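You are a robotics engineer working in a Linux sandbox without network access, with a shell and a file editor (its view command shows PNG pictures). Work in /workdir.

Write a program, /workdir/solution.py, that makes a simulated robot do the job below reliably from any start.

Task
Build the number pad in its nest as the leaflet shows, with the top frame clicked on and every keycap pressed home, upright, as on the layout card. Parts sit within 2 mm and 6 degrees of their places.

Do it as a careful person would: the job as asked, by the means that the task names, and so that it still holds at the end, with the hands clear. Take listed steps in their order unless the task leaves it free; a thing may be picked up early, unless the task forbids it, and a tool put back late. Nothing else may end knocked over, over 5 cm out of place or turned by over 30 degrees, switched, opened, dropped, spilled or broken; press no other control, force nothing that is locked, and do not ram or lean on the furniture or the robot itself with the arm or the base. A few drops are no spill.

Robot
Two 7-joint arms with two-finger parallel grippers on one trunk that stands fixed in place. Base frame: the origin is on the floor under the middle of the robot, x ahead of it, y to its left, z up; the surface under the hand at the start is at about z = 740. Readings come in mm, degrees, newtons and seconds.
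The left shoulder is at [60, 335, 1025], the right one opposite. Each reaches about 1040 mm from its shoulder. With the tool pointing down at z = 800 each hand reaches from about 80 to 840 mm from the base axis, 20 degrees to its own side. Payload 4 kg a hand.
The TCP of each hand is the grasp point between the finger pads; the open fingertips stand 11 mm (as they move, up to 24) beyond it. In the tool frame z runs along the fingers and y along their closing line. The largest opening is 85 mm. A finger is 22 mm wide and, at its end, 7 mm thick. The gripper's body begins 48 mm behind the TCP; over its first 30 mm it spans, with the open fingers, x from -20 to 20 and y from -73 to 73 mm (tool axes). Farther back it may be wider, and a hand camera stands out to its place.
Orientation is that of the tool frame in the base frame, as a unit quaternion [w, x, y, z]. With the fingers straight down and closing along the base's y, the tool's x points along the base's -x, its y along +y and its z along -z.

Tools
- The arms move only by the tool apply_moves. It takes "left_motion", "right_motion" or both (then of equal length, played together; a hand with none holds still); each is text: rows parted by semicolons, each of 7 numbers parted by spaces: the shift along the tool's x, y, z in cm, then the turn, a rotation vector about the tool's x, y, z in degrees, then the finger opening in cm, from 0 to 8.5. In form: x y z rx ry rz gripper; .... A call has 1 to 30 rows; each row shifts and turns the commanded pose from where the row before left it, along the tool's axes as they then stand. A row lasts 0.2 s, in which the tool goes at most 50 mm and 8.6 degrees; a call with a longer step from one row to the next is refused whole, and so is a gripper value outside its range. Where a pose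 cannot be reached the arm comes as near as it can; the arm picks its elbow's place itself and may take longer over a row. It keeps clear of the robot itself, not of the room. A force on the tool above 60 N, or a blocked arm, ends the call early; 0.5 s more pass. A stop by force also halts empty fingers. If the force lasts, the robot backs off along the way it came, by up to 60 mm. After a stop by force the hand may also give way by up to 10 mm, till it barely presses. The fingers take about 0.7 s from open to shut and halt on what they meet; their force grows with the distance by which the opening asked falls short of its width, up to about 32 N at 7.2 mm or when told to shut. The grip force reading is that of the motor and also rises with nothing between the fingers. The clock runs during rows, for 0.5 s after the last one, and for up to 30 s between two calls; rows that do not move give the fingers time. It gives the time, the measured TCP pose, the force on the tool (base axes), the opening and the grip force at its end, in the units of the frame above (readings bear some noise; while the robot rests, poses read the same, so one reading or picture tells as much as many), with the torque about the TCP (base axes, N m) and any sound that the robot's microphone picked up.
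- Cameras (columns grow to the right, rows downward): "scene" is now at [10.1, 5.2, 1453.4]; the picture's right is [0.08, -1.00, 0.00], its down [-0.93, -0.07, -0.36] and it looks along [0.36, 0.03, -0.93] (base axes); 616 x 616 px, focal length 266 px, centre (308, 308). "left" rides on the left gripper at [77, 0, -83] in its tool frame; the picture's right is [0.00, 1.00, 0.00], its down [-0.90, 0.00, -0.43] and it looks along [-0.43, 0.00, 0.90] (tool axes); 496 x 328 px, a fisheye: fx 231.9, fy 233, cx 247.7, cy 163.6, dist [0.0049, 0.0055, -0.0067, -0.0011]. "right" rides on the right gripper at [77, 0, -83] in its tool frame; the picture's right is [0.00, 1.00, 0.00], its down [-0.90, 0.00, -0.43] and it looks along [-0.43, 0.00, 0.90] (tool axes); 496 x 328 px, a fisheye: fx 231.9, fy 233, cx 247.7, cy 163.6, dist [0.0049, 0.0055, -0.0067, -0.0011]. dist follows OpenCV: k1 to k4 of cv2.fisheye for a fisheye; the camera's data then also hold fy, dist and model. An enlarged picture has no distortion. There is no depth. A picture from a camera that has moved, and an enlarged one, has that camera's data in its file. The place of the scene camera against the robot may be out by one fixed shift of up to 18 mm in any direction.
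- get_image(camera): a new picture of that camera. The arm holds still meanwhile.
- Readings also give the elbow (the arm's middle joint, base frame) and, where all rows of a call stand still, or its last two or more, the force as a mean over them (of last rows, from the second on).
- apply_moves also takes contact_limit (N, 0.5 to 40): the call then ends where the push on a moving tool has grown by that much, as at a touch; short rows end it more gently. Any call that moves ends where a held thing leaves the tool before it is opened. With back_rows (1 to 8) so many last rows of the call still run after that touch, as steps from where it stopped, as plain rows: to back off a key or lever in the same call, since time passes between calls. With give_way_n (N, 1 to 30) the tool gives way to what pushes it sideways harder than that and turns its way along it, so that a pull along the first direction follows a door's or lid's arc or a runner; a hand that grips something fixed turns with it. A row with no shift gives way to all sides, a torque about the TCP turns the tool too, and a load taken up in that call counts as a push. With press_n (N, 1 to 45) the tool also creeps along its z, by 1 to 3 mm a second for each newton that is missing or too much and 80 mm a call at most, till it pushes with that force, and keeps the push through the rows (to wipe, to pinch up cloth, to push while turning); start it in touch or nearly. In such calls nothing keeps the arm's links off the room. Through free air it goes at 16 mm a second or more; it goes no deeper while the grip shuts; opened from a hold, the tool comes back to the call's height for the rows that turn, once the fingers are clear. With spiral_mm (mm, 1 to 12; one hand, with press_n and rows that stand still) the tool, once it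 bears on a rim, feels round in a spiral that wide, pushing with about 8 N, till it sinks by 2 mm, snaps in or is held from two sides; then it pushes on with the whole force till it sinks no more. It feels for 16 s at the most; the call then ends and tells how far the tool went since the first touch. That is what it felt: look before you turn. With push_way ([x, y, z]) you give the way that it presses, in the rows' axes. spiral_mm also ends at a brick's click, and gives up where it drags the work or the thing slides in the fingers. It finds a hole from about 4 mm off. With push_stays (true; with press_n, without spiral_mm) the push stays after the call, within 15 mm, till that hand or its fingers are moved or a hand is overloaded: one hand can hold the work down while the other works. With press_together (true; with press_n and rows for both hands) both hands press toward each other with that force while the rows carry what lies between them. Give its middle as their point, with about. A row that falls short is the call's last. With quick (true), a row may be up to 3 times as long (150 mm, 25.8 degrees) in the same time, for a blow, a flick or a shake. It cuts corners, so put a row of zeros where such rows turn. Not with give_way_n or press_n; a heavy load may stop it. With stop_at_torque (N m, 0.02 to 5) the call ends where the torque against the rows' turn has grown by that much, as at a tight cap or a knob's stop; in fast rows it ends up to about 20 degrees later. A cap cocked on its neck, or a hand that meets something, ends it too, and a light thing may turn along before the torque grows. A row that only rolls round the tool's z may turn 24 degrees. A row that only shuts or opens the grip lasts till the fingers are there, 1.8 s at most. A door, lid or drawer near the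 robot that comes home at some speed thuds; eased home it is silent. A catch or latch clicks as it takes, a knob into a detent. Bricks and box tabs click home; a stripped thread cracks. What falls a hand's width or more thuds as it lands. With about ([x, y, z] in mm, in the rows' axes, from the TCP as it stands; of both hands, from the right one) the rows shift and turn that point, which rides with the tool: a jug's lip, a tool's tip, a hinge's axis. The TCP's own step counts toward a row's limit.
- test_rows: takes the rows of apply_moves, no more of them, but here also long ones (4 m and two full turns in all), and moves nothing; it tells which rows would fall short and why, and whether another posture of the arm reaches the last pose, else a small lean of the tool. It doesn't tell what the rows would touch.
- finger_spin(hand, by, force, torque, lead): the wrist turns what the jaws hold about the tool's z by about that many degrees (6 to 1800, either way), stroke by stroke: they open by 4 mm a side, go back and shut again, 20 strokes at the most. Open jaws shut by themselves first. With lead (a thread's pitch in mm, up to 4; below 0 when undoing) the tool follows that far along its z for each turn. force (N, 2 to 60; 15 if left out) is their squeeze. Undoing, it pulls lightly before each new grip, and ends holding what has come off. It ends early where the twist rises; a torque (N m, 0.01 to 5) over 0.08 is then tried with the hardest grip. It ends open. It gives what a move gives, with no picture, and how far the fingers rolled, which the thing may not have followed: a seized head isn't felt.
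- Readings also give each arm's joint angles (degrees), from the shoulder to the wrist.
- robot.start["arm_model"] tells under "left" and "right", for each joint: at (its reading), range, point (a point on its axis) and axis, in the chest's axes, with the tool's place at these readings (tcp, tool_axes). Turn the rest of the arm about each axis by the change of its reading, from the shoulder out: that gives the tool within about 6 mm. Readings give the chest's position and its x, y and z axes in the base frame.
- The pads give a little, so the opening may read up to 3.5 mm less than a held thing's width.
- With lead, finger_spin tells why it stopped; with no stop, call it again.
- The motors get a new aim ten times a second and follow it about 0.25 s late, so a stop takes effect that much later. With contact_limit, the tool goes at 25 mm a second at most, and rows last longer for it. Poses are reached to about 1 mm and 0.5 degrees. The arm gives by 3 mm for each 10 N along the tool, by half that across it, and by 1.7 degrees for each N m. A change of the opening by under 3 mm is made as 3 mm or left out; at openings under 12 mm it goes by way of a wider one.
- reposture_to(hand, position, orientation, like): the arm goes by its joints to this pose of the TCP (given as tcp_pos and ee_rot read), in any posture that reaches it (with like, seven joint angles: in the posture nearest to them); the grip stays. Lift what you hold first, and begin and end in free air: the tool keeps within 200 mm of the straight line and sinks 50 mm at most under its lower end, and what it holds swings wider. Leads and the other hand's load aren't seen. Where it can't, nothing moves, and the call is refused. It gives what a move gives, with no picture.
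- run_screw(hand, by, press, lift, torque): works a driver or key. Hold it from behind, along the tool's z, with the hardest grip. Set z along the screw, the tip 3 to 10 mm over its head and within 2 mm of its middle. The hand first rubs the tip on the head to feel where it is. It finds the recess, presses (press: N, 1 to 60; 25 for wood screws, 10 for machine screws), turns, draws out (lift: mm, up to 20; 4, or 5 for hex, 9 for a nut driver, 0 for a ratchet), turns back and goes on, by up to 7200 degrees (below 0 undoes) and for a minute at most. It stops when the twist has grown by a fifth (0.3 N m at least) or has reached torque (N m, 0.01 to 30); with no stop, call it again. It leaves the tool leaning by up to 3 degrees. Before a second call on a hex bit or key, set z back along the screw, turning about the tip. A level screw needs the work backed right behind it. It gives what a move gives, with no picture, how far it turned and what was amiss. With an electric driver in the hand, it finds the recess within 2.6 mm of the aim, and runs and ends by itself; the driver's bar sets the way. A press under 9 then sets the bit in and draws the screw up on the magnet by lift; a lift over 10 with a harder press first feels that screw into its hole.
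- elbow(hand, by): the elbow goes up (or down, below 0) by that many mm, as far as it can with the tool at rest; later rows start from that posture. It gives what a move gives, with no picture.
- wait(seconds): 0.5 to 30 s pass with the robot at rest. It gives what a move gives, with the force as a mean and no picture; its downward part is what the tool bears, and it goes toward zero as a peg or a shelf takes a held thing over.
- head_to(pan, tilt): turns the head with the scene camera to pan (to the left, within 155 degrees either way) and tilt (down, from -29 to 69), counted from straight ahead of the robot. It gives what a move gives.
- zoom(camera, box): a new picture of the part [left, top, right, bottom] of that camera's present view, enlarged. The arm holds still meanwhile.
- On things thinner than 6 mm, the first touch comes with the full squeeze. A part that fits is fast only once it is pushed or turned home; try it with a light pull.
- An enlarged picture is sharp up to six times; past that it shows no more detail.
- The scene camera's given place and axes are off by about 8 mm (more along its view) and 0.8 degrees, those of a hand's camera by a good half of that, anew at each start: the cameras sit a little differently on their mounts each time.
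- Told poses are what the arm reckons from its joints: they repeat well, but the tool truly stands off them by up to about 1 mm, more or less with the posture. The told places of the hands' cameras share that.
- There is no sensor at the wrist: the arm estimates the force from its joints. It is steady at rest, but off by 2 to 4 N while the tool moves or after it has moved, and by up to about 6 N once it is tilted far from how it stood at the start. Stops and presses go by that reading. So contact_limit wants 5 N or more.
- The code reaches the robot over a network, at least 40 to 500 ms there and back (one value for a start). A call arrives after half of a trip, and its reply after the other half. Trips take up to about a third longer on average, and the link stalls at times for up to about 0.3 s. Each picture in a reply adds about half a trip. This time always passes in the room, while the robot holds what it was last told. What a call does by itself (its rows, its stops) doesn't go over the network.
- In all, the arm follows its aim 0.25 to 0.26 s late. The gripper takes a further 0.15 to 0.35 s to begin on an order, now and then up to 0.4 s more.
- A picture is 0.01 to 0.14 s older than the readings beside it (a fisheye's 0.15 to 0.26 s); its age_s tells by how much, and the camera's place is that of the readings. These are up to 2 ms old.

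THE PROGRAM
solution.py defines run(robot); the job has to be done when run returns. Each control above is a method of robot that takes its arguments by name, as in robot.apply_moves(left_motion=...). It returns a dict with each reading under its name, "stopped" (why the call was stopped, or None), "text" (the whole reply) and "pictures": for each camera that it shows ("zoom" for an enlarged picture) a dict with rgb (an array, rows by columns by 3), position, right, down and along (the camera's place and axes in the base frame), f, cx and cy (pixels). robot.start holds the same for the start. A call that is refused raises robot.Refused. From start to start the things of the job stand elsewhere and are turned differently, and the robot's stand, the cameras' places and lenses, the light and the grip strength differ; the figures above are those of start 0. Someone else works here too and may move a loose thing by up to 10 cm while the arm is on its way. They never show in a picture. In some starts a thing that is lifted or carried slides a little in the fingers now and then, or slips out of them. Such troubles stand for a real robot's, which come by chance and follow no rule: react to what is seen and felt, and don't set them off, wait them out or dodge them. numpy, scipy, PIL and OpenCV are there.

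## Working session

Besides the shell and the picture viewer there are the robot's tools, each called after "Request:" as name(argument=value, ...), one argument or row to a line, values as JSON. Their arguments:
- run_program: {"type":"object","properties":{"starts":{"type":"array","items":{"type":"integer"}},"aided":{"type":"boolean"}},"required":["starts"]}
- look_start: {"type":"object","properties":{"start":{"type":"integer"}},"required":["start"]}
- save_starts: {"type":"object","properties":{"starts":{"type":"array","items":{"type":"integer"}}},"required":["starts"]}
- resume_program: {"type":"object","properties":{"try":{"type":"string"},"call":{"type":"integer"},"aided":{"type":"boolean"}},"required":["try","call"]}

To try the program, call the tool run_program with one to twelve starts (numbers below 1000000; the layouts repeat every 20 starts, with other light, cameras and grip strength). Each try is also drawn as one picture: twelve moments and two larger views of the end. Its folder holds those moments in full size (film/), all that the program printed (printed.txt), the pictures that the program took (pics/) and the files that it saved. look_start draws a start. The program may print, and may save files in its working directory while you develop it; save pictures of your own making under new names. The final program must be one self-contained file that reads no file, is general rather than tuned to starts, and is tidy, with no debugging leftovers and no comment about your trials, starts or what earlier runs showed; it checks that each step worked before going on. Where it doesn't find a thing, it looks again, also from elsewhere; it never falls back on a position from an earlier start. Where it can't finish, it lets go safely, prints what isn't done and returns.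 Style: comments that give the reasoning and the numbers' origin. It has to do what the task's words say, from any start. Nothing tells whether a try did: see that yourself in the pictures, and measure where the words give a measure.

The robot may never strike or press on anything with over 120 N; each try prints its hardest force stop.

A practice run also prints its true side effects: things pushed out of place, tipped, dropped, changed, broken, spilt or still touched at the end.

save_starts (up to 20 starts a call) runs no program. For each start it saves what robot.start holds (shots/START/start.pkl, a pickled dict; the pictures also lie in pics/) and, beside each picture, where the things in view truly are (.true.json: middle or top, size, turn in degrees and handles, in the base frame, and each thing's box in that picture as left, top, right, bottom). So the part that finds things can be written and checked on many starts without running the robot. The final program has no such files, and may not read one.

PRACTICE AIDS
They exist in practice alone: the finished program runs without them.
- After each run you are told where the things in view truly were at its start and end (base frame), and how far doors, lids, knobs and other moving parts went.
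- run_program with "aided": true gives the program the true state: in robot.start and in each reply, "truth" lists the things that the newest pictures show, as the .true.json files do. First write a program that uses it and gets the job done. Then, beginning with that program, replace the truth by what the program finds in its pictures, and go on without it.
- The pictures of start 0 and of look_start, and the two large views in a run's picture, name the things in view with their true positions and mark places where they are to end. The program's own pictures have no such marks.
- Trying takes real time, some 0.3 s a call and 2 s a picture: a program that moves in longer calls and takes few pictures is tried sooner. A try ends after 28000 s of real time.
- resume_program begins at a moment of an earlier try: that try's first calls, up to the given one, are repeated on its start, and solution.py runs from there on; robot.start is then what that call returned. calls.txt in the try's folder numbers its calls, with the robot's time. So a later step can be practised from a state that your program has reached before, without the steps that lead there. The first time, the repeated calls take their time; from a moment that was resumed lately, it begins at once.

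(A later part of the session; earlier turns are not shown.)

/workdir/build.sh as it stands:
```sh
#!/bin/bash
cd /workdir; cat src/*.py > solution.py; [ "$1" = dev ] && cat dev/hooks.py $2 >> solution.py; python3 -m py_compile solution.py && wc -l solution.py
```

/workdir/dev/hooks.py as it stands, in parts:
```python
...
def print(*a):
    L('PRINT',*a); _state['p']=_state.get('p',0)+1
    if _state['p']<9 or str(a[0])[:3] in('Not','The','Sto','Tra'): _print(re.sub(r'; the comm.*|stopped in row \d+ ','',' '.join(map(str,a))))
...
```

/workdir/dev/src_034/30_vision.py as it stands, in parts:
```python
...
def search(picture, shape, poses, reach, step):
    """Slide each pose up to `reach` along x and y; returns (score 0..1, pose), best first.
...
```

View /workdir/pics/a.png

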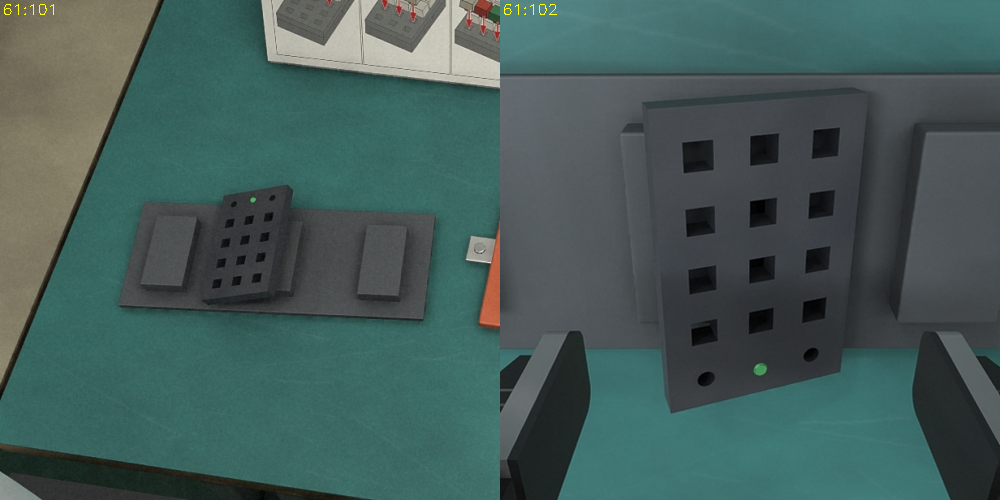

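Request:
run_program(
  starts=[64,61,44,56,40,30],
  aided=true,
)

```text
start 64: the program ran to its end; ended at 533 s after 325 calls; force stops 0; side effects: none; picture: runs/036_start64/film.png
truly, at the start (base frame, mm): green membrane middle [415.0, 297.0, 757.0], turned -78.0 degrees; blue dome sheet middle [432.0, 211.0, 759.0], turned -78.0 degrees; top frame middle [397.0, 383.0, 761.0], turned -78.0 degrees; seven keycap middle [536.0, -24.0, 749.0], turned 124.0 degrees; eight keycap middle [519.0, -262.0, 749.0], turned 39.0 degrees; nine keycap middle [585.0, -14.0, 749.0], turned 38.0 degrees; four keycap middle [265.0, -169.0, 749.0], turned -46.0 degrees; five keycap middle [239.0, 39.0, 749.0], turned 166.0 degrees; six keycap middle [243.0, 86.0, 749.0], turned -133.0 degrees; one keycap middle [402.0, -276.0, 749.0], turned 19.0 degrees; two keycap middle [214.0, -119.0, 749.0], turned 14.0 degrees; three keycap middle [307.0, 59.0, 749.0], turned 10.0 degrees; zero keycap middle [526.0, -111.0, 749.0], turned -33.0 degrees; delete keycap middle [250.0, -76.0, 749.0], turned 179.0 degrees; enter keycap middle [295.0, -302.0, 749.0], turned -127.0 degrees; key layout card middle [679.0, -183.0, 873.0], turned -102.0 degrees
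truly, at the end (base frame, mm): green membrane middle [411.0, 75.0, 755.0], turned -90.0 degrees; blue dome sheet middle [411.0, 75.0, 758.0], turned -90.0 degrees; top frame middle [410.0, 75.0, 766.0], turned -90.0 degrees; seven keycap middle [536.0, -24.0, 749.0], turned 124.0 degrees; eight keycap middle [519.0, -262.0, 749.0], turned 39.0 degrees; nine keycap middle [585.0, -14.0, 749.0], turned 38.0 degrees; four keycap middle [265.0, -169.0, 749.0], turned -46.0 degrees; five keycap middle [239.0, 39.0, 749.0], turned 166.0 degrees; six keycap middle [243.0, 86.0, 749.0], turned -133.0 degrees; one keycap middle [402.0, -276.0, 749.0], turned 19.0 degrees; two keycap middle [214.0, -119.0, 749.0], turned 14.0 degrees; three keycap middle [307.0, 59.0, 749.0], turned 10.0 degrees; zero keycap middle [526.0, -111.0, 749.0], turned -33.0 degrees; delete keycap middle [250.0, -76.0, 749.0], turned 179.0 degrees; enter keycap middle [295.0, -302.0, 749.0], turned -127.0 degrees; blue dome box middle [375.0, -520.0, 748.0], turned -90.0 degrees
the green membrane: it is not in the fingers
the green membrane: not where it was
the green membrane: it is not in the fingers
the green membrane: not where it was
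the blue dome sheet: it is not in the fingers
the blue dome sheet: not where it was
the top frame: it is not in the fingers
the top frame: not where it was
Stopped: end of test
Not done: 7, 8, 9, 4, 5, 6, 1, 2, 3, 0, DEL, ENT

start 61: the program ran to its end; ended at 497 s after 384 calls; force stops 0; side effects: none; picture: runs/036_start61/film.png
truly, at the start (base frame, mm): green membrane middle [425.0, 309.0, 757.0], turned -66.0 degrees; blue dome sheet middle [461.0, 229.0, 759.0], turned -66.0 degrees; top frame middle [389.0, 389.0, 761.0], turned -66.0 degrees; seven keycap middle [310.0, 73.0, 749.0], turned -122.0 degrees; eight keycap middle [497.0, -45.0, 749.0], turned -29.0 degrees; nine keycap middle [288.0, 226.0, 749.0], turned 60.0 degrees; four keycap middle [448.0, -294.0, 749.0], turned -67.0 degrees; five keycap middle [522.0, 5.0, 749.0], turned 54.0 degrees; six keycap middle [272.0, 132.0, 749.0], turned 106.0 degrees; one keycap middle [360.0, -23.0, 749.0], turned -118.0 degrees; two keycap middle [539.0, 93.0, 749.0], turned 151.0 degrees; three keycap middle [285.0, -70.0, 749.0], turned 16.0 degrees; zero keycap middle [536.0, 44.0, 749.0], turned 71.0 degrees; delete keycap middle [319.0, -301.0, 749.0], turned -62.0 degrees; enter keycap middle [504.0, -199.0, 749.0], turned -56.0 degrees; leaflet middle [674.0, 167.0, 873.0], turned -89.0 degrees
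truly, at the end (base frame, mm): green membrane middle [411.0, 74.0, 755.0], turned -90.0 degrees; blue dome sheet middle [411.0, 75.0, 758.0], turned -90.0 degrees; top frame middle [410.0, 75.0, 766.0], turned -90.0 degrees; seven keycap middle [310.0, 73.0, 749.0], turned -122.0 degrees; eight keycap middle [497.0, -45.0, 749.0], turned -29.0 degrees; nine keycap middle [288.0, 226.0, 749.0], turned 60.0 degrees; four keycap middle [448.0, -294.0, 749.0], turned -67.0 degrees; five keycap middle [522.0, 5.0, 749.0], turned 54.0 degrees; six keycap middle [295.0, -137.0, 749.0], turned 71.0 degrees; one keycap middle [360.0, -23.0, 749.0], turned -118.0 degrees; two keycap middle [539.0, 93.0, 749.0], turned 151.0 degrees; three keycap middle [285.0, -70.0, 749.0], turned 16.0 degrees; zero keycap middle [536.0, 44.0, 749.0], turned 71.0 degrees; delete keycap middle [319.0, -301.0, 749.0], turned -62.0 degrees; enter keycap middle [504.0, -199.0, 749.0], turned -56.0 degrees; blue dome box middle [375.0, -520.0, 748.0], turned -90.0 degrees
the green membrane: it is not in the fingers
the green membrane: not where it was
the blue dome sheet: it is not in the fingers
the blue dome sheet: not where it was
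the top frame: it is not in the fingers
the top frame: not where it was
Stopped: end of test
Not done: 7, 8, 9, 4, 5, 6, 1, 2, 3, 0, DEL, ENT

start 44: the program ran to its end; ended at 321 s after 257 calls; force stops 0; side effects: none; picture: runs/036_start44/film.png
truly, at the start (base frame, mm): green membrane middle [415.0, 297.0, 757.0], turned -78.0 degrees; blue dome sheet middle [432.0, 211.0, 759.0], turned -78.0 degrees; top frame middle [397.0, 383.0, 761.0], turned -78.0 degrees; seven keycap middle [536.0, -24.0, 749.0], turned 124.0 degrees; eight keycap middle [519.0, -262.0, 749.0], turned 39.0 degrees; nine keycap middle [585.0, -14.0, 749.0], turned 38.0 degrees; four keycap middle [265.0, -169.0, 749.0], turned -46.0 degrees; five keycap middle [239.0, 39.0, 749.0], turned 166.0 degrees; six keycap middle [243.0, 86.0, 749.0], turned -133.0 degrees; one keycap middle [402.0, -276.0, 749.0], turned 19.0 degrees; two keycap middle [214.0, -119.0, 749.0], turned 14.0 degrees; three keycap middle [307.0, 59.0, 749.0], turned 10.0 degrees; zero keycap middle [526.0, -111.0, 749.0], turned -33.0 degrees; delete keycap middle [250.0, -76.0, 749.0], turned 179.0 degrees; enter keycap middle [295.0, -302.0, 749.0], turned -127.0 degrees; leaflet middle [662.0, 247.0, 873.0], turned -105.0 degrees
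truly, at the end (base frame, mm): green membrane middle [411.0, 75.0, 755.0], turned -90.0 degrees; blue dome sheet middle [411.0, 74.0, 758.0], turned -90.0 degrees; top frame middle [410.0, 75.0, 766.0], turned -90.0 degrees; seven keycap middle [536.0, -24.0, 749.0], turned 124.0 degrees; eight keycap middle [519.0, -262.0, 749.0], turned 39.0 degrees; nine keycap middle [585.0, -14.0, 749.0], turned 38.0 degrees; four keycap middle [265.0, -169.0, 749.0], turned -46.0 degrees; five keycap middle [239.0, 39.0, 749.0], turned 166.0 degrees; six keycap middle [243.0, 86.0, 749.0], turned -133.0 degrees; one keycap middle [402.0, -276.0, 749.0], turned 19.0 degrees; two keycap middle [214.0, -119.0, 749.0], turned 14.0 degrees; three keycap middle [307.0, 59.0, 749.0], turned 10.0 degrees; zero keycap middle [526.0, -111.0, 749.0], turned -33.0 degrees; delete keycap middle [250.0, -76.0, 749.0], turned 179.0 degrees; enter keycap middle [295.0, -302.0, 749.0], turned -127.0 degrees; blue dome box middle [375.0, -520.0, 748.0], turned -90.0 degrees
the green membrane: it is not in the fingers
the green membrane: not where it was
the green membrane: it is not in the fingers
the green membrane: not where it was
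the blue dome sheet: it is not in the fingers
the top frame: it is not in the fingers
the top frame: not where it was
Stopped: end of test
Not done: 7, 8, 9, 4, 5, 6, 1, 2, 3, 0, DEL, ENT

start 56: the program ran to its end; ended at 380 s after 247 calls; force stops 0; side effects: none; picture: runs/036_start56/film.png
truly, at the start (base frame, mm): green membrane middle [445.0, 198.0, 757.0], turned -88.0 degrees; blue dome sheet middle [448.0, 110.0, 759.0], turned -88.0 degrees; top frame middle [443.0, 286.0, 761.0], turned -88.0 degrees; seven keycap middle [528.0, -19.0, 749.0], turned -178.0 degrees; eight keycap middle [251.0, -272.0, 749.0], turned 156.0 degrees; nine keycap middle [369.0, 28.0, 749.0], turned -121.0 degrees; four keycap middle [253.0, -318.0, 749.0], turned 152.0 degrees; five keycap middle [473.0, -169.0, 749.0], turned 42.0 degrees; six keycap middle [297.0, -268.0, 749.0], turned -34.0 degrees; one keycap middle [385.0, -159.0, 749.0], turned 136.0 degrees; two keycap middle [374.0, -430.0, 749.0], turned -134.0 degrees; three keycap middle [543.0, 88.0, 749.0], turned 64.0 degrees; zero keycap middle [285.0, -124.0, 749.0], turned -150.0 degrees; delete keycap middle [518.0, -77.0, 749.0], turned 59.0 degrees; enter keycap middle [617.0, -180.0, 749.0], turned -84.0 degrees; key layout card middle [645.0, -325.0, 873.0], turned -86.0 degrees
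truly, at the end (base frame, mm): green membrane middle [410.0, -75.0, 755.0], turned -90.0 degrees; blue dome sheet middle [411.0, -76.0, 758.0], turned -90.0 degrees; top frame middle [410.0, -75.0, 766.0], turned -90.0 degrees; seven keycap middle [528.0, -19.0, 749.0], turned -178.0 degrees; eight keycap middle [251.0, -272.0, 749.0], turned 156.0 degrees; nine keycap middle [308.0, -191.0, 748.0], turned -18.0 degrees; four keycap middle [253.0, -318.0, 749.0], turned 152.0 degrees; five keycap middle [473.0, -169.0, 749.0], turned 42.0 degrees; six keycap middle [297.0, -268.0, 749.0], turned -34.0 degrees; one keycap middle [385.0, -159.0, 749.0], turned 136.0 degrees; two keycap middle [374.0, -430.0, 749.0], turned -134.0 degrees; three keycap middle [543.0, 88.0, 749.0], turned 64.0 degrees; zero keycap middle [285.0, -124.0, 749.0], turned -150.0 degrees; delete keycap middle [518.0, -77.0, 749.0], turned 59.0 degrees; enter keycap middle [617.0, -180.0, 749.0], turned -84.0 degrees; yellow plug middle [353.0, 561.0, 746.0], turned 180.0 degrees
the green membrane: it is not in the fingers
the green membrane: not where it was
the blue dome sheet: it is not in the fingers
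the blue dome sheet: not where it was
the blue dome sheet: it is not in the fingers
the top frame: it is not in the fingers
the top frame: not where it was
Stopped: end of test
Not done: 7, 8, 9, 4, 5, 6, 1, 2, 3, 0, DEL, ENT

start 40: the program ran to its end; ended at 651 s after 433 calls; force stops 0; side effects: none; picture: runs/036_start40/film.png
truly, at the start (base frame, mm): green membrane middle [378.0, 255.0, 757.0], turned -73.0 degrees; blue dome sheet middle [404.0, 170.0, 759.0], turned -73.0 degrees; top frame middle [353.0, 339.0, 761.0], turned -73.0 degrees; seven keycap middle [306.0, -148.0, 749.0], turned -71.0 degrees; eight keycap middle [347.0, -62.0, 749.0], turned 72.0 degrees; nine keycap middle [508.0, 66.0, 749.0], turned 140.0 degrees; four keycap middle [277.0, -225.0, 749.0], turned -160.0 degrees; five keycap middle [299.0, -2.0, 749.0], turned 108.0 degrees; six keycap middle [508.0, -312.0, 749.0], turned 91.0 degrees; one keycap middle [553.0, -93.0, 749.0], turned 171.0 degrees; two keycap middle [540.0, -145.0, 749.0], turned 114.0 degrees; three keycap middle [500.0, -171.0, 749.0], turned 121.0 degrees; zero keycap middle [497.0, 111.0, 749.0], turned -83.0 degrees; delete keycap middle [326.0, -352.0, 749.0], turned -156.0 degrees; enter keycap middle [285.0, -352.0, 749.0], turned -146.0 degrees; key layout card middle [704.0, -240.0, 873.0], turned -70.0 degrees
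truly, at the end (base frame, mm): green membrane middle [411.0, 24.0, 755.0], turned -90.0 degrees; blue dome sheet middle [410.0, 24.0, 758.0], turned -90.0 degrees; top frame middle [410.0, 25.0, 766.0], turned -90.0 degrees; seven keycap middle [306.0, -148.0, 749.0], turned -71.0 degrees; eight keycap middle [347.0, -62.0, 749.0], turned 72.0 degrees; nine keycap middle [529.0, -231.0, 749.0], turned 103.0 degrees; four keycap middle [277.0, -225.0, 749.0], turned -160.0 degrees; five keycap middle [282.0, -69.0, 749.0], turned 107.0 degrees; six keycap middle [508.0, -312.0, 749.0], turned 91.0 degrees; one keycap middle [553.0, -93.0, 749.0], turned 171.0 degrees; two keycap middle [540.0, -145.0, 749.0], turned 114.0 degrees; three keycap middle [500.0, -171.0, 749.0], turned 121.0 degrees; zero keycap middle [410.0, -326.0, 749.0], turned -89.0 degrees; delete keycap middle [326.0, -352.0, 749.0], turned -156.0 degrees; enter keycap middle [285.0, -352.0, 749.0], turned -146.0 degrees; blue dome box middle [375.0, -570.0, 748.0], turned -90.0 degrees
the green membrane: it is not in the fingers
the green membrane: not where it was
the green membrane: it is not in the fingers
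the green membrane: not where it was
the blue dome sheet: it is not in the fingers
the blue dome sheet: not where it was
the blue dome sheet: it is not in the fingers
the blue dome sheet: it is not in the fingers
Stopped: end of test
Not done: 7, 8, 9, 4, 5, 6, 1, 2, 3, 0, DEL, ENT

start 30: the program ran to its end; ended at 356 s after 264 calls; force stops 0; side effects: none; picture: runs/036_start30/film.png
truly, at the start (base frame, mm): green membrane middle [358.0, 264.0, 757.0], turned -67.0 degrees; blue dome sheet middle [392.0, 183.0, 759.0], turned -67.0 degrees; top frame middle [323.0, 345.0, 761.0], turned -67.0 degrees; seven keycap middle [558.0, -216.0, 749.0], turned -69.0 degrees; eight keycap middle [364.0, -203.0, 749.0], turned -93.0 degrees; nine keycap middle [331.0, -88.0, 749.0], turned -148.0 degrees; four keycap middle [645.0, -101.0, 749.0], turned -119.0 degrees; five keycap middle [535.0, -64.0, 749.0], turned -147.0 degrees; six keycap middle [470.0, -76.0, 749.0], turned 159.0 degrees; one keycap middle [305.0, -35.0, 749.0], turned -105.0 degrees; two keycap middle [333.0, -237.0, 749.0], turned -40.0 degrees; three keycap middle [521.0, -322.0, 749.0], turned -26.0 degrees; zero keycap middle [585.0, 13.0, 749.0], turned 172.0 degrees; delete keycap middle [517.0, 156.0, 749.0], turned -54.0 degrees; enter keycap middle [446.0, -326.0, 749.0], turned 98.0 degrees; parts rest middle [358.0, 264.0, 748.0], turned -67.0 degrees
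truly, at the end (base frame, mm): green membrane middle [460.0, 25.0, 755.0], turned -90.0 degrees; blue dome sheet middle [460.0, 24.0, 758.0], turned -90.0 degrees; top frame middle [460.0, 25.0, 766.0], turned -90.0 degrees; seven keycap middle [558.0, -216.0, 749.0], turned -69.0 degrees; eight keycap middle [364.0, -203.0, 749.0], turned -93.0 degrees; nine keycap middle [331.0, -88.0, 749.0], turned -148.0 degrees; four keycap middle [645.0, -101.0, 749.0], turned -119.0 degrees; five keycap middle [535.0, -64.0, 749.0], turned -147.0 degrees; six keycap middle [470.0, -76.0, 749.0], turned 159.0 degrees; one keycap middle [305.0, -35.0, 749.0], turned -105.0 degrees; two keycap middle [333.0, -237.0, 749.0], turned -40.0 degrees; three keycap middle [521.0, -322.0, 749.0], turned -26.0 degrees; zero keycap middle [585.0, 13.0, 749.0], turned 172.0 degrees; delete keycap middle [580.0, -115.0, 749.0], turned -86.0 degrees; enter keycap middle [446.0, -326.0, 749.0], turned 98.0 degrees; blue dome box middle [425.0, -570.0, 748.0], turned -90.0 degrees
the green membrane: it is not in the fingers
the green membrane: not where it was
the blue dome sheet: it is not in the fingers
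the blue dome sheet: not where it was
the top frame: it is not in the fingers
the top frame: not where it was
Stopped: end of test
Not done: 7, 8, 9, 4, 5, 6, 1, 2, 3, 0, DEL, ENT
```

```bash
cd /workdir; cp -r src dev/src_036; python3 - <<'E'
import re,glob
for f in sorted(glob.glob('runs/03[56]_start*/log.txt')):
    L=open(f).read().split('\n'); out=[]
    for i,l in enumerate(L):
        if 'go<place_layer' in l and 'set_grip<pick_layer' in L[i-1]:
            m=re.search(r'\[ *([^]]*)\] yaw (\S+).*open (\S+)',L[i-1]); p=[float(x) for x in m[1].split()]
            nxt=L[i+1:i+4]; chaos=any('CHAOS' in x for x in L[i-2:i+3])
            lost=any('not in the fingers' in x for x in nxt)
            o2=re.search(r'open (\S+)',l)[1]; o3=re.search(r'open (\S+)',L[i+1])
            out.append('%s %s%s %s>%s>%s%s'%(l.split()[0],'EDGE' if p[0]<345 and p[2]<760 else '',[round(x) for x in p],m[3],o2,o3 and o3[1],' LOST' if lost else ''))
    print(f[5:16]); [print('   ',o) for o in out if 'EDGE' in o or 'LOST' in o]
E
```

```text
035_start43
    298.2 EDGE[277, 100, 757] 56.8/10N>54.7/0N>54.7/0N LOST
    325.4 EDGE[277, 102, 757] 56.8/10N>56.8/10N>56.8/11N
035_start50
    151.5 [417, 70, 773] 52.7/3N>52.5/2N>52.5/1N LOST
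035_start55
    332.5 EDGE[178, 53, 758] 50.8/2N>50.8/2N>50.8/2N
035_start60
    419.8 EDGE[178, 90, 758] 50.3/3N>50.3/3N>50.3/3N
    447.5 [410, 24, 779] 51.4/0N>51.4/0N>51.4/0N LOST
035_start61
    289.0 EDGE[178, 162, 757] 56.7/8N>56.7/8N>56.7/7N
    643.9 [328, 110, 769] 52.0/2N>51.5/0N>51.5/0N LOST
035_start64
    251.5 EDGE[328, 258, 760] 56.8/10N>56.8/10N>56.8/10N
036_start30
    271.0 EDGE[229, 103, 757] 50.8/3N>50.8/2N>50.8/3N
036_start40
    91.8 [383, 211, 770] 58.2/2N>65.3/0N>55.0/0N LOST
    257.4 [391, 94, 771] 51.8/3N>51.8/2N>50.9/0N LOST
    335.9 [391, 62, 779] 56.3/4N>54.7/0N>54.7/0N LOST
    504.1 [396, 60, 779] 56.3/4N>54.7/1N>54.7/1N LOST
036_start44
    162.9 [352, 231, 774] 56.8/8N>53.6/0N>53.6/0N LOST
036_start56
    318.3 EDGE[178, 30, 758] 51.6/3N>51.6/2N>51.2/2N
036_start61
    412.6 EDGE[179, 154, 757] 50.4/3N>50.4/3N>50.4/2N
036_start64
    159.7 [379, 245, 774] 52.0/0N>51.6/0N>51.6/0N LOST
    461.6 EDGE[179, 190, 758] 51.2/3N>51.2/2N>51.2/2N
```

```bash
cd /workdir; ./build.sh dev
```

```text
1761 solution.py
```

Request:
run_program(
  starts=[200,202,205,208,210,215,218,219],
)

```text
start 200: the program ran to its end; ended at 597 s after 450 calls; force stops 0; side effects: none; picture: runs/037_start200/film.png
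truly, at the start (base frame, mm): green membrane middle [378.0, 255.0, 757.0], turned -73.0 degrees; blue dome sheet middle [404.0, 170.0, 759.0], turned -73.0 degrees; top frame middle [353.0, 339.0, 761.0], turned -73.0 degrees; seven keycap middle [306.0, -148.0, 749.0], turned -71.0 degrees; eight keycap middle [347.0, -63.0, 749.0], turned 72.0 degrees; nine keycap middle [508.0, 66.0, 749.0], turned 140.0 degrees; four keycap middle [277.0, -225.0, 749.0], turned -160.0 degrees; five keycap middle [299.0, -2.0, 749.0], turned 108.0 degrees; six keycap middle [508.0, -313.0, 749.0], turned 91.0 degrees; one keycap middle [553.0, -93.0, 749.0], turned 171.0 degrees; two keycap middle [540.0, -145.0, 749.0], turned 114.0 degrees; three keycap middle [500.0, -171.0, 749.0], turned 121.0 degrees; zero keycap middle [497.0, 111.0, 749.0], turned -83.0 degrees; delete keycap middle [326.0, -353.0, 749.0], turned -156.0 degrees; enter keycap middle [285.0, -352.0, 749.0], turned -146.0 degrees; keycap carrier middle [410.0, -190.0, 745.0], turned -90.0 degrees
truly, at the end (base frame, mm): green membrane middle [410.0, 26.0, 755.0], turned -90.0 degrees; blue dome sheet middle [410.0, 26.0, 758.0], turned -90.0 degrees; top frame middle [410.0, 25.0, 766.0], turned -90.0 degrees; seven keycap middle [431.0, 44.0, 772.0], turned -91.0 degrees; eight keycap middle [431.0, 25.0, 772.0], turned -91.0 degrees; nine keycap middle [431.0, 6.0, 772.0], turned -90.0 degrees; four keycap middle [412.0, 44.0, 772.0], turned -90.0 degrees; five keycap middle [412.0, 25.0, 772.0], turned -89.0 degrees; six keycap middle [412.0, 6.0, 772.0], turned -90.0 degrees; one keycap middle [393.0, 44.0, 772.0], turned -90.0 degrees; two keycap middle [393.0, 25.0, 772.0], turned -89.0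 degrees; three keycap middle [393.0, 6.0, 772.0], turned -90.0 degrees; zero keycap middle [374.0, 44.0, 772.0], turned -92.0 degrees; delete keycap middle [374.0, 25.0, 772.0], turned -90.0 degrees; enter keycap middle [374.0, 6.0, 772.0], turned -91.0 degrees; blue dome box middle [375.0, -570.0, 748.0], turned -90.0 degrees
key 1: it is not in the fingers
key 3: it is not in the fingers
The number pad is built.

start 202: the program ran to its end; ended at 626 s after 406 calls; force stops 0; side effects: none; picture: runs/037_start202/film.png
truly, at the start (base frame, mm): green membrane middle [500.0, 182.0, 757.0], turned -61.0 degrees; blue dome sheet middle [543.0, 105.0, 759.0], turned -61.0 degrees; top frame middle [458.0, 259.0, 761.0], turned -61.0 degrees; seven keycap middle [595.0, -235.0, 749.0], turned 36.0 degrees; eight keycap middle [587.0, -124.0, 749.0], turned -74.0 degrees; nine keycap middle [538.0, -177.0, 749.0], turned -139.0 degrees; four keycap middle [307.0, 5.0, 749.0], turned -175.0 degrees; five keycap middle [271.0, -219.0, 749.0], turned 96.0 degrees; six keycap middle [311.0, -261.0, 749.0], turned -4.0 degrees; one keycap middle [587.0, -383.0, 749.0], turned -100.0 degrees; two keycap middle [430.0, -190.0, 749.0], turned 19.0 degrees; three keycap middle [379.0, -407.0, 749.0], turned 107.0 degrees; zero keycap middle [558.0, -336.0, 749.0], turned -141.0 degrees; delete keycap middle [554.0, -241.0, 749.0], turned -171.0 degrees; enter keycap middle [325.0, -187.0, 749.0], turned -27.0 degrees; leaflet middle [733.0, 81.0, 873.0], turned -89.0 degrees
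truly, at the end (base frame, mm): green membrane middle [461.0, -75.0, 755.0], turned -90.0 degrees; blue dome sheet middle [460.0, -74.0, 758.0], turned -90.0 degrees; top frame middle [460.0, -75.0, 766.0], turned -90.0 degrees; seven keycap middle [481.0, -56.0, 772.0], turned -90.0 degrees; eight keycap middle [481.0, -75.0, 772.0], turned -90.0 degrees; nine keycap middle [481.0, -94.0, 772.0], turned -90.0 degrees; four keycap middle [462.0, -56.0, 772.0], turned -90.0 degrees; five keycap middle [462.0, -75.0, 772.0], turned -89.0 degrees; six keycap middle [462.0, -94.0, 772.0], turned -90.0 degrees; one keycap middle [443.0, -56.0, 772.0], turned -90.0 degrees; two keycap middle [443.0, -75.0, 772.0], turned -90.0 degrees; three keycap middle [443.0, -94.0, 772.0], turned -90.0 degrees; zero keycap middle [424.0, -56.0, 772.0], turned -89.0 degrees; delete keycap middle [424.0, -75.0, 772.0], turned -91.0 degrees; enter keycap middle [424.0, -94.0, 772.0], turned -91.0 degrees; yellow plug middle [403.0, 561.0, 746.0], turned 180.0 degrees
key DEL: it is not in the fingers
The number pad is built.

start 205: the program ran to its end; ended at 688 s after 416 calls; force stops 0; side effects: none; picture: runs/037_start205/film.png
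truly, at the start (base frame, mm): green membrane middle [522.0, 289.0, 757.0], turned -96.0 degrees; blue dome sheet middle [513.0, 202.0, 759.0], turned -96.0 degrees; top frame middle [532.0, 377.0, 761.0], turned -96.0 degrees; seven keycap middle [660.0, 162.0, 749.0], turned -3.0 degrees; eight keycap middle [373.0, -90.0, 749.0], turned 113.0 degrees; nine keycap middle [506.0, -323.0, 749.0], turned 82.0 degrees; four keycap middle [672.0, 15.0, 749.0], turned -28.0 degrees; six keycap middle [389.0, 20.0, 749.0], turned -140.0 degrees; one keycap middle [432.0, -144.0, 749.0], turned -163.0 degrees; two keycap middle [718.0, -117.0, 749.0], turned 139.0 degrees; three keycap middle [564.0, -304.0, 749.0], turned 76.0 degrees; zero keycap middle [396.0, -286.0, 749.0], turned -161.0 degrees; delete keycap middle [665.0, -321.0, 749.0], turned -93.0 degrees; enter keycap middle [669.0, -61.0, 749.0], turned 80.0 degrees; keycap carrier middle [560.0, -190.0, 745.0], turned -90.0 degrees; parts rest middle [522.0, 289.0, 748.0], turned -96.0 degrees
truly, at the end (base frame, mm): green membrane middle [560.0, 25.0, 755.0], turned -90.0 degrees; blue dome sheet middle [560.0, 25.0, 758.0], turned -90.0 degrees; top frame middle [560.0, 26.0, 766.0], turned -90.0 degrees; seven keycap middle [581.0, 45.0, 772.0], turned -89.0 degrees; eight keycap middle [581.0, 26.0, 772.0], turned -89.0 degrees; nine keycap middle [581.0, 7.0, 772.0], turned -89.0 degrees; four keycap middle [562.0, 45.0, 772.0], turned -90.0 degrees; five keycap middle [562.0, 26.0, 772.0], turned -90.0 degrees; six keycap middle [562.0, 7.0, 772.0], turned -91.0 degrees; one keycap middle [543.0, 45.0, 772.0], turned -90.0 degrees; two keycap middle [543.0, 26.0, 772.0], turned -89.0 degrees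; three keycap middle [543.0, 7.0, 772.0], turned -90.0 degrees; zero keycap middle [524.0, 45.0, 772.0], turned -90.0 degrees; delete keycap middle [524.0, 26.0, 772.0], turned -91.0 degrees; enter keycap middle [524.0, 7.0, 772.0], turned -90.0 degrees; yellow connector box middle [440.0, -570.0, 748.0], turned -87.0 degrees
key 1: it is not in the fingers
key 3: it is not in the fingers
The number pad is built.

start 208: the program ran to its end; ended at 583 s after 361 calls; force stops 0; side effects: none; picture: runs/037_start208/film.png
truly, at the start (base frame, mm): green membrane middle [436.0, 248.0, 757.0], turned -94.0 degrees; blue dome sheet middle [429.0, 160.0, 759.0], turned -94.0 degrees; top frame middle [442.0, 336.0, 761.0], turned -94.0 degrees; seven keycap middle [474.0, -258.0, 753.0], turned 6.0 degrees; eight keycap middle [357.0, -109.0, 749.0], turned 11.0 degrees; nine keycap middle [646.0, -16.0, 749.0], turned 88.0 degrees; four keycap middle [358.0, -270.0, 749.0], turned -74.0 degrees; five keycap middle [643.0, -282.0, 749.0], turned 24.0 degrees; six keycap middle [394.0, -84.0, 749.0], turned -103.0 degrees; one keycap middle [358.0, -154.0, 749.0], turned -156.0 degrees; two keycap middle [554.0, -128.0, 749.0], turned 72.0 degrees; three keycap middle [614.0, -68.0, 749.0], turned 140.0 degrees; zero keycap middle [333.0, -31.0, 749.0], turned -86.0 degrees; delete keycap middle [657.0, -361.0, 749.0], turned -145.0 degrees; enter keycap middle [649.0, -144.0, 749.0], turned 4.0 degrees; bottom case middle [510.0, -25.0, 758.0], turned -90.0 degrees
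truly, at the end (base frame, mm): green membrane middle [511.0, -24.0, 755.0], turned -90.0 degrees; blue dome sheet middle [510.0, -25.0, 758.0], turned -90.0 degrees; top frame middle [510.0, -24.0, 766.0], turned -90.0 degrees; seven keycap middle [531.0, -5.0, 772.0], turned -89.0 degrees; eight keycap middle [531.0, -24.0, 772.0], turned -90.0 degrees; nine keycap middle [531.0, -43.0, 772.0], turned -90.0 degrees; four keycap middle [512.0, -5.0, 772.0], turned -90.0 degrees; five keycap middle [512.0, -24.0, 772.0], turned -91.0 degrees; six keycap middle [512.0, -43.0, 772.0], turned -90.0 degrees; one keycap middle [493.0, -5.0, 772.0], turned -88.0 degrees; two keycap middle [493.0, -24.0, 772.0], turned -91.0 degrees; three keycap middle [493.0, -43.0, 772.0], turned -89.0 degrees; zero keycap middle [474.0, -5.0, 772.0], turned -90.0 degrees; delete keycap middle [474.0, -24.0, 772.0], turned -90.0 degrees; enter keycap middle [474.0, -43.0, 772.0], turned -91.0 degrees; blue plug middle [359.0, 577.0, 746.0], turned -180.0 degrees
The number pad is built.

start 210: the program ran to its end; ended at 1071 s after 566 calls; force stops 0; side effects: none; picture: runs/037_start210/film.png
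truly, at the start (base frame, mm): green membrane middle [358.0, 264.0, 757.0], turned -67.0 degrees; blue dome sheet middle [392.0, 183.0, 759.0], turned -67.0 degrees; top frame middle [324.0, 345.0, 761.0], turned -67.0 degrees; seven keycap middle [558.0, -216.0, 749.0], turned -69.0 degrees; eight keycap middle [364.0, -204.0, 749.0], turned -94.0 degrees; nine keycap middle [331.0, -88.0, 749.0], turned -148.0 degrees; four keycap middle [645.0, -101.0, 749.0], turned -119.0 degrees; five keycap middle [535.0, -65.0, 749.0], turned -147.0 degrees; six keycap middle [470.0, -77.0, 749.0], turned 159.0 degrees; one keycap middle [305.0, -35.0, 749.0], turned -105.0 degrees; two keycap middle [333.0, -237.0, 749.0], turned -40.0 degrees; three keycap middle [521.0, -322.0, 749.0], turned -26.0 degrees; zero keycap middle [585.0, 13.0, 749.0], turned 172.0 degrees; delete keycap middle [517.0, 155.0, 749.0], turned -54.0 degrees; enter keycap middle [446.0, -326.0, 749.0], turned 98.0 degrees; key layout card middle [700.0, -245.0, 873.0], turned -102.0 degrees
truly, at the end (base frame, mm): green membrane middle [460.0, 25.0, 755.0], turned -90.0 degrees; blue dome sheet middle [460.0, 26.0, 758.0], turned -90.0 degrees; top frame middle [460.0, 25.0, 766.0], turned -90.0 degrees; seven keycap middle [481.0, 44.0, 772.0], turned -89.0 degrees; eight keycap middle [481.0, 25.0, 772.0], turned -90.0 degrees; nine keycap middle [481.0, 6.0, 772.0], turned -89.0 degrees; four keycap middle [462.0, 44.0, 772.0], turned -89.0 degrees; five keycap middle [462.0, 25.0, 772.0], turned -91.0 degrees; six keycap middle [462.0, 6.0, 772.0], turned -89.0 degrees; one keycap middle [443.0, 45.0, 772.0], turned -91.0 degrees; two keycap middle [443.0, 26.0, 772.0], turned -90.0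 degrees; three keycap middle [443.0, 7.0, 772.0], turned -91.0 degrees; zero keycap middle [424.0, 45.0, 772.0], turned -90.0 degrees; delete keycap middle [424.0, 26.0, 772.0], turned -90.0 degrees; enter keycap middle [424.0, 7.0, 772.0], turned -90.0 degrees; blue dome box middle [425.0, -570.0, 748.0], turned -90.0 degrees
the top frame: it is not in the fingers
the top frame: not where it was
key 8: it is not in the fingers
key 5: it is not in the fingers
The number pad is built.

start 215: the program ran to its end; ended at 564 s after 410 calls; force stops 0; side effects: none; picture: runs/037_start215/film.png
truly, at the start (base frame, mm): green membrane middle [426.0, 238.0, 757.0], turned -115.0 degrees; blue dome sheet middle [388.0, 158.0, 759.0], turned -115.0 degrees; top frame middle [463.0, 318.0, 761.0], turned -115.0 degrees; seven keycap middle [502.0, -162.0, 749.0], turned -122.0 degrees; eight keycap middle [271.0, -243.0, 749.0], turned -178.0 degrees; nine keycap middle [518.0, -364.0, 749.0], turned -50.0 degrees; four keycap middle [497.0, -59.0, 748.0], turned 166.0 degrees; five keycap middle [277.0, -320.0, 749.0], turned 39.0 degrees; six keycap middle [220.0, 96.0, 749.0], turned -161.0 degrees; one keycap middle [547.0, 31.0, 749.0], turned 108.0 degrees; two keycap middle [235.0, -127.0, 749.0], turned -156.0 degrees; three keycap middle [474.0, 62.0, 749.0], turned -116.0 degrees; zero keycap middle [517.0, -216.0, 749.0], turned 143.0 degrees; delete keycap middle [570.0, -81.0, 749.0], turned -95.0 degrees; enter keycap middle [552.0, -126.0, 749.0], turned -105.0 degrees; key layout card middle [664.0, -315.0, 873.0], turned -84.0 degrees
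truly, at the end (base frame, mm): green membrane middle [410.0, -25.0, 755.0], turned -90.0 degrees; blue dome sheet middle [410.0, -25.0, 758.0], turned -90.0 degrees; top frame middle [410.0, -24.0, 766.0], turned -90.0 degrees; seven keycap middle [431.0, -5.0, 772.0], turned -90.0 degrees; eight keycap middle [431.0, -24.0, 772.0], turned -89.0 degrees; nine keycap middle [431.0, -43.0, 772.0], turned -89.0 degrees; four keycap middle [412.0, -5.0, 772.0], turned -89.0 degrees; five keycap middle [412.0, -24.0, 772.0], turned -90.0 degrees; six keycap middle [412.0, -43.0, 772.0], turned -90.0 degrees; one keycap middle [393.0, -6.0, 772.0], turned -90.0 degrees; two keycap middle [393.0, -25.0, 772.0], turned -90.0 degrees; three keycap middle [393.0, -44.0, 772.0], turned -90.0 degrees; zero keycap middle [374.0, -6.0, 772.0], turned -90.0 degrees; delete keycap middle [374.0, -25.0, 772.0], turned -90.0 degrees; enter keycap middle [374.0, -44.0, 772.0], turned -90.0 degrees; yellow plug middle [353.0, 612.0, 746.0], turned -180.0 degrees
key 1: it is not in the fingers
key 3: it is not in the fingers
The number pad is built.

start 218: the program ran to its end; ended at 521 s after 369 calls; force stops 0; side effects: none; picture: runs/037_start218/film.png
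truly, at the start (base frame, mm): green membrane middle [413.0, 102.0, 757.0], turned -76.0 degrees; blue dome sheet middle [434.0, 16.0, 759.0], turned -76.0 degrees; top frame middle [393.0, 187.0, 761.0], turned -76.0 degrees; seven keycap middle [393.0, -449.0, 749.0], turned 14.0 degrees; eight keycap middle [326.0, -230.0, 749.0], turned -99.0 degrees; nine keycap middle [593.0, -391.0, 749.0], turned -91.0 degrees; four keycap middle [583.0, -108.0, 749.0], turned 26.0 degrees; five keycap middle [537.0, -254.0, 749.0], turned -157.0 degrees; six keycap middle [301.0, -410.0, 749.0], turned 146.0 degrees; one keycap middle [333.0, -95.0, 749.0], turned -127.0 degrees; two keycap middle [448.0, -483.0, 749.0], turned 81.0 degrees; three keycap middle [575.0, -150.0, 749.0], turned -160.0 degrees; zero keycap middle [327.0, -173.0, 749.0], turned -140.0 degrees; delete keycap middle [526.0, -214.0, 749.0], turned -99.0 degrees; enter keycap middle [415.0, -244.0, 748.0], turned -164.0 degrees; parts rest middle [413.0, 102.0, 748.0], turned -76.0 degrees
truly, at the end (base frame, mm): green membrane middle [461.0, -124.0, 755.0], turned -90.0 degrees; blue dome sheet middle [460.0, -124.0, 758.0], turned -90.0 degrees; top frame middle [461.0, -124.0, 766.0], turned -90.0 degrees; seven keycap middle [481.0, -105.0, 772.0], turned -90.0 degrees; eight keycap middle [481.0, -124.0, 772.0], turned -90.0 degrees; nine keycap middle [481.0, -143.0, 772.0], turned -89.0 degrees; four keycap middle [462.0, -105.0, 772.0], turned -89.0 degrees; five keycap middle [462.0, -124.0, 772.0], turned -91.0 degrees; six keycap middle [462.0, -143.0, 772.0], turned -91.0 degrees; one keycap middle [443.0, -105.0, 772.0], turned -90.0 degrees; two keycap middle [443.0, -124.0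, 772.0], turned -90.0 degrees; three keycap middle [443.0, -143.0, 772.0], turned -90.0 degrees; zero keycap middle [424.0, -105.0, 772.0], turned -89.0 degrees; delete keycap middle [424.0, -124.0, 772.0], turned -92.0 degrees; enter keycap middle [424.0, -143.0, 772.0], turned -90.0 degrees; yellow plug middle [403.0, 512.0, 746.0], turned -180.0 degrees
The number pad is built.

start 219: the program ran to its end; ended at 568 s after 418 calls; force stops 0; side effects: none; picture: runs/037_start219/film.png
truly, at the start (base frame, mm): green membrane middle [323.0, 271.0, 757.0], turned -79.0 degrees; blue dome sheet middle [339.0, 184.0, 759.0], turned -79.0 degrees; top frame middle [306.0, 357.0, 761.0], turned -79.0 degrees; seven keycap middle [532.0, -337.0, 749.0], turned -52.0 degrees; eight keycap middle [286.0, -66.0, 749.0], turned -116.0 degrees; nine keycap middle [245.0, -217.0, 749.0], turned 25.0 degrees; four keycap middle [518.0, 56.0, 749.0], turned 77.0 degrees; five keycap middle [557.0, -158.0, 749.0], turned 42.0 degrees; six keycap middle [260.0, 11.0, 749.0], turned -143.0 degrees; one keycap middle [337.0, -81.0, 749.0], turned 79.0 degrees; two keycap middle [569.0, -212.0, 749.0], turned -123.0 degrees; three keycap middle [326.0, -216.0, 749.0], turned 66.0 degrees; zero keycap middle [553.0, -84.0, 749.0], turned -176.0 degrees; delete keycap middle [480.0, -59.0, 749.0], turned -47.0 degrees; enter keycap middle [472.0, 106.0, 748.0], turned -19.0 degrees; leaflet middle [683.0, 209.0, 873.0], turned -86.0 degrees
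truly, at the end (base frame, mm): green membrane middle [411.0, 25.0, 755.0], turned -90.0 degrees; blue dome sheet middle [411.0, 26.0, 758.0], turned -90.0 degrees; top frame middle [410.0, 26.0, 766.0], turned -90.0 degrees; seven keycap middle [431.0, 45.0, 772.0], turned -90.0 degrees; eight keycap middle [431.0, 26.0, 772.0], turned -91.0 degrees; nine keycap middle [431.0, 7.0, 772.0], turned -90.0 degrees; four keycap middle [412.0, 45.0, 772.0], turned -90.0 degrees; five keycap middle [412.0, 26.0, 772.0], turned -90.0 degrees; six keycap middle [412.0, 7.0, 772.0], turned -89.0 degrees; one keycap middle [393.0, 45.0, 772.0], turned -91.0 degrees; two keycap middle [393.0, 26.0, 772.0], turned -90.0 degrees; three keycap middle [393.0, 7.0, 772.0], turned -91.0 degrees; zero keycap middle [374.0, 45.0, 772.0], turned -90.0 degrees; delete keycap middle [374.0, 26.0, 772.0], turned -90.0 degrees; enter keycap middle [374.0, 7.0, 772.0], turned -90.0 degrees; blue dome box middle [375.0, -570.0, 748.0], turned -90.0 degrees
the blue dome sheet: it is not in the fingers
the blue dome sheet: it is not in the fingers
The number pad is built.
```

```bash
cd /workdir; for s in 200 205 215; do echo == $s; grep -B7 "PRINT key" runs/037_start$s/log.txt | grep -v "PIC\|FIT\|^--" | sed 's/q \[[^]]*\]//; s/err \[[^]]*\]//' | cut -c1-170; done
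```

```text
== 200
 313.2 CAPS 0.1s 1 w 0 1.24 [542.1   0.9  -0. ]
 314.5   l go<travel<pick_cap [541.8   1.  794.6] yaw 90  open 29.6/0N F [-1. -0.  1.]   
 316.2   l lower<pick_cap<fit_key [542.1   1.1 777.3] yaw 90  open 29.6/0N F [-1. -1. -0.]   
 317.4   l set_grip<grip_cap<pick_cap [542.    1.2 777.3] yaw 90  open 16.0/6N F [-1. -1. -0.]   
 319.8   l move<rise<pick_cap [542.2   0.5 825.9] yaw 90  open 13.7/0N F [-1. -1. -2.]   
 319.8   l rise<pick_cap<fit_key [542.2   0.5 825.9] yaw 90  open 13.7/0N F [-1. -1. -2.]   
 319.8 PRINT key 1: it is not in the fingers
 382.1   r go<travel<pick_cap [ 499.3 -171.5  795. ] yaw -149  open 30.0/0N F [ 0. -1.  2.]   
 383.9   r lower<pick_cap<fit_key [ 498.8 -171.2  777.1] yaw -149  open 30.0/0N F [ 0. -1.  1.]   
 385.0   r set_grip<grip_cap<pick_cap [ 498.9 -171.3  777.1] yaw -149  open 16.4/6N F [ 0. -1.  1.]   
 386.6   r rise<pick_cap<fit_key [ 498.8 -172.5  826.2] yaw -149  open 16.4/6N F [-1.  1. -2.]   
 391.8   r move<travel<insert [391.6   5.7 826. ] yaw 0  open 14.0/0N F [-1. -0. -1.]   
 391.8   r travel<insert<fit_key [391.6   5.7 826. ] yaw 0  open 14.0/0N F [-1. -0. -1.]   
 392.9   r go<travel<insert [391.9   5.3 814.9] yaw 0  open 14.0/0N F [ 0. -1.  1.]   
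 392.9 PRINT key 3: it is not in the fingers
== 205
 388.5 CAPS 0.1s 1 w 0 1.24 [ 431.9 -144.4   -0. ]
 390.4   r go<travel<pick_cap [ 431.4 -143.7  795.5] yaw -74  open 30.1/0N F [-1.  0.  0.]   
 392.4   r lower<pick_cap<fit_key [ 431.4 -144.1  777.6] yaw -74  open 30.1/0N F [-2. -0. -0.]   
 393.9   r set_grip<grip_cap<pick_cap [ 431.5 -144.2  778. ] yaw -73  open 16.1/6N F [-1. -1.  1.]   
 396.7   r move<rise<pick_cap [ 431.7 -144.6  825.3] yaw -74  open 13.9/0N F [-1. -1. -1.]   
 396.7   r rise<pick_cap<fit_key [ 431.7 -144.6  825.3] yaw -74  open 13.9/0N F [-1. -1. -1.]   
 396.7 PRINT key 1: it is not in the fingers
 558.3   r go<travel<pick_cap [ 563.5 -304.4  795.7] yaw -104  open 30.1/0N F [-2. -1.  1.]   
 560.4   r lower<pick_cap<fit_key [ 563.5 -304.8  777.7] yaw -104  open 30.1/0N F [-1. -0.  0.]   
 561.9   r set_grip<grip_cap<pick_cap [ 563.4 -305.1  777.7] yaw -104  open 16.1/6N F [-1.  1.  0.]   
 563.7   r rise<pick_cap<fit_key [ 563.7 -304.7  826.3] yaw -104  open 16.1/6N F [-2.  0. -0.]   
 568.8   r travel<insert<fit_key [543.1   7.1 825.6] yaw 90  open 13.9/0N F [-1.  1.  0.]   
 570.9   r move<go<travel [542.4   5.6 815.4] yaw 90  open 13.9/0N F [-1. -0. -0.]   
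 570.9   r go<travel<insert [542.4   5.6 815.4] yaw 90  open 13.9/0N F [-1. -0. -0.]   
 570.9 PRINT key 3: it is not in the fingers
== 215
 362.6   r go<travel<pick_cap [546.3  31.1 794.7] yaw -73  open 29.9/0N F [-1.  2.  2.]   
 364.4   r lower<pick_cap<fit_key [546.5  31.4 776.4] yaw -73  open 29.9/0N F [0. 1. 0.]   
 365.6   r set_grip<grip_cap<pick_cap [547.   31.5 776.9] yaw -73  open 15.9/8N F [-0.  1.  0.]   
 367.2   r rise<pick_cap<fit_key [547.6  31.7 826.4] yaw -73  open 15.9/8N F [0. 2. 0.]   
 373.7   r move<travel<insert [393.   -6.  825.1] yaw 90  open 13.9/0N F [1. 0. 0.]   
 373.7   r travel<insert<fit_key [393.   -6.  825.1] yaw 90  open 13.9/0N F [1. 0. 0.]   
 374.8   r go<travel<insert [392.2  -6.3 814.6] yaw 90  open 13.9/0N F [ 0.  1. -0.]   
 374.8 PRINT key 1: it is not in the fingers
 443.9 CAPS 0.1s 3 w 0 1.00 [474.1  61.2   0. ]
 445.2   r go<travel<pick_cap [473.9  61.3 795. ] yaw -115  open 29.9/0N F [2. 0. 0.]   
 447.0   r lower<pick_cap<fit_key [474.   61.3 776.3] yaw -115  open 29.9/0N F [ 1. -1.  1.]   
 448.2   r set_grip<grip_cap<pick_cap [474.5  61.2 777.5] yaw -116  open 13.9/0N F [ 0.  1. -0.]   
 449.5   r set_grip<grip_cap<pick_cap [474.5  61.2 777.5] yaw -116  open 10.7/0N F [ 0.  0. -0.]   
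 451.1   r set_grip<grip_cap<pick_cap [474.   61.4 777. ] yaw -116  open 7.5/0N F [ 1.  1. -0.]   
 452.5   r set_grip<grip_cap<pick_cap [474.   61.5 777.1] yaw -116  open 5.5/0N F [ 0.  1. -0.]   
 452.5 PRINT key 3: it is not in the fingers
```

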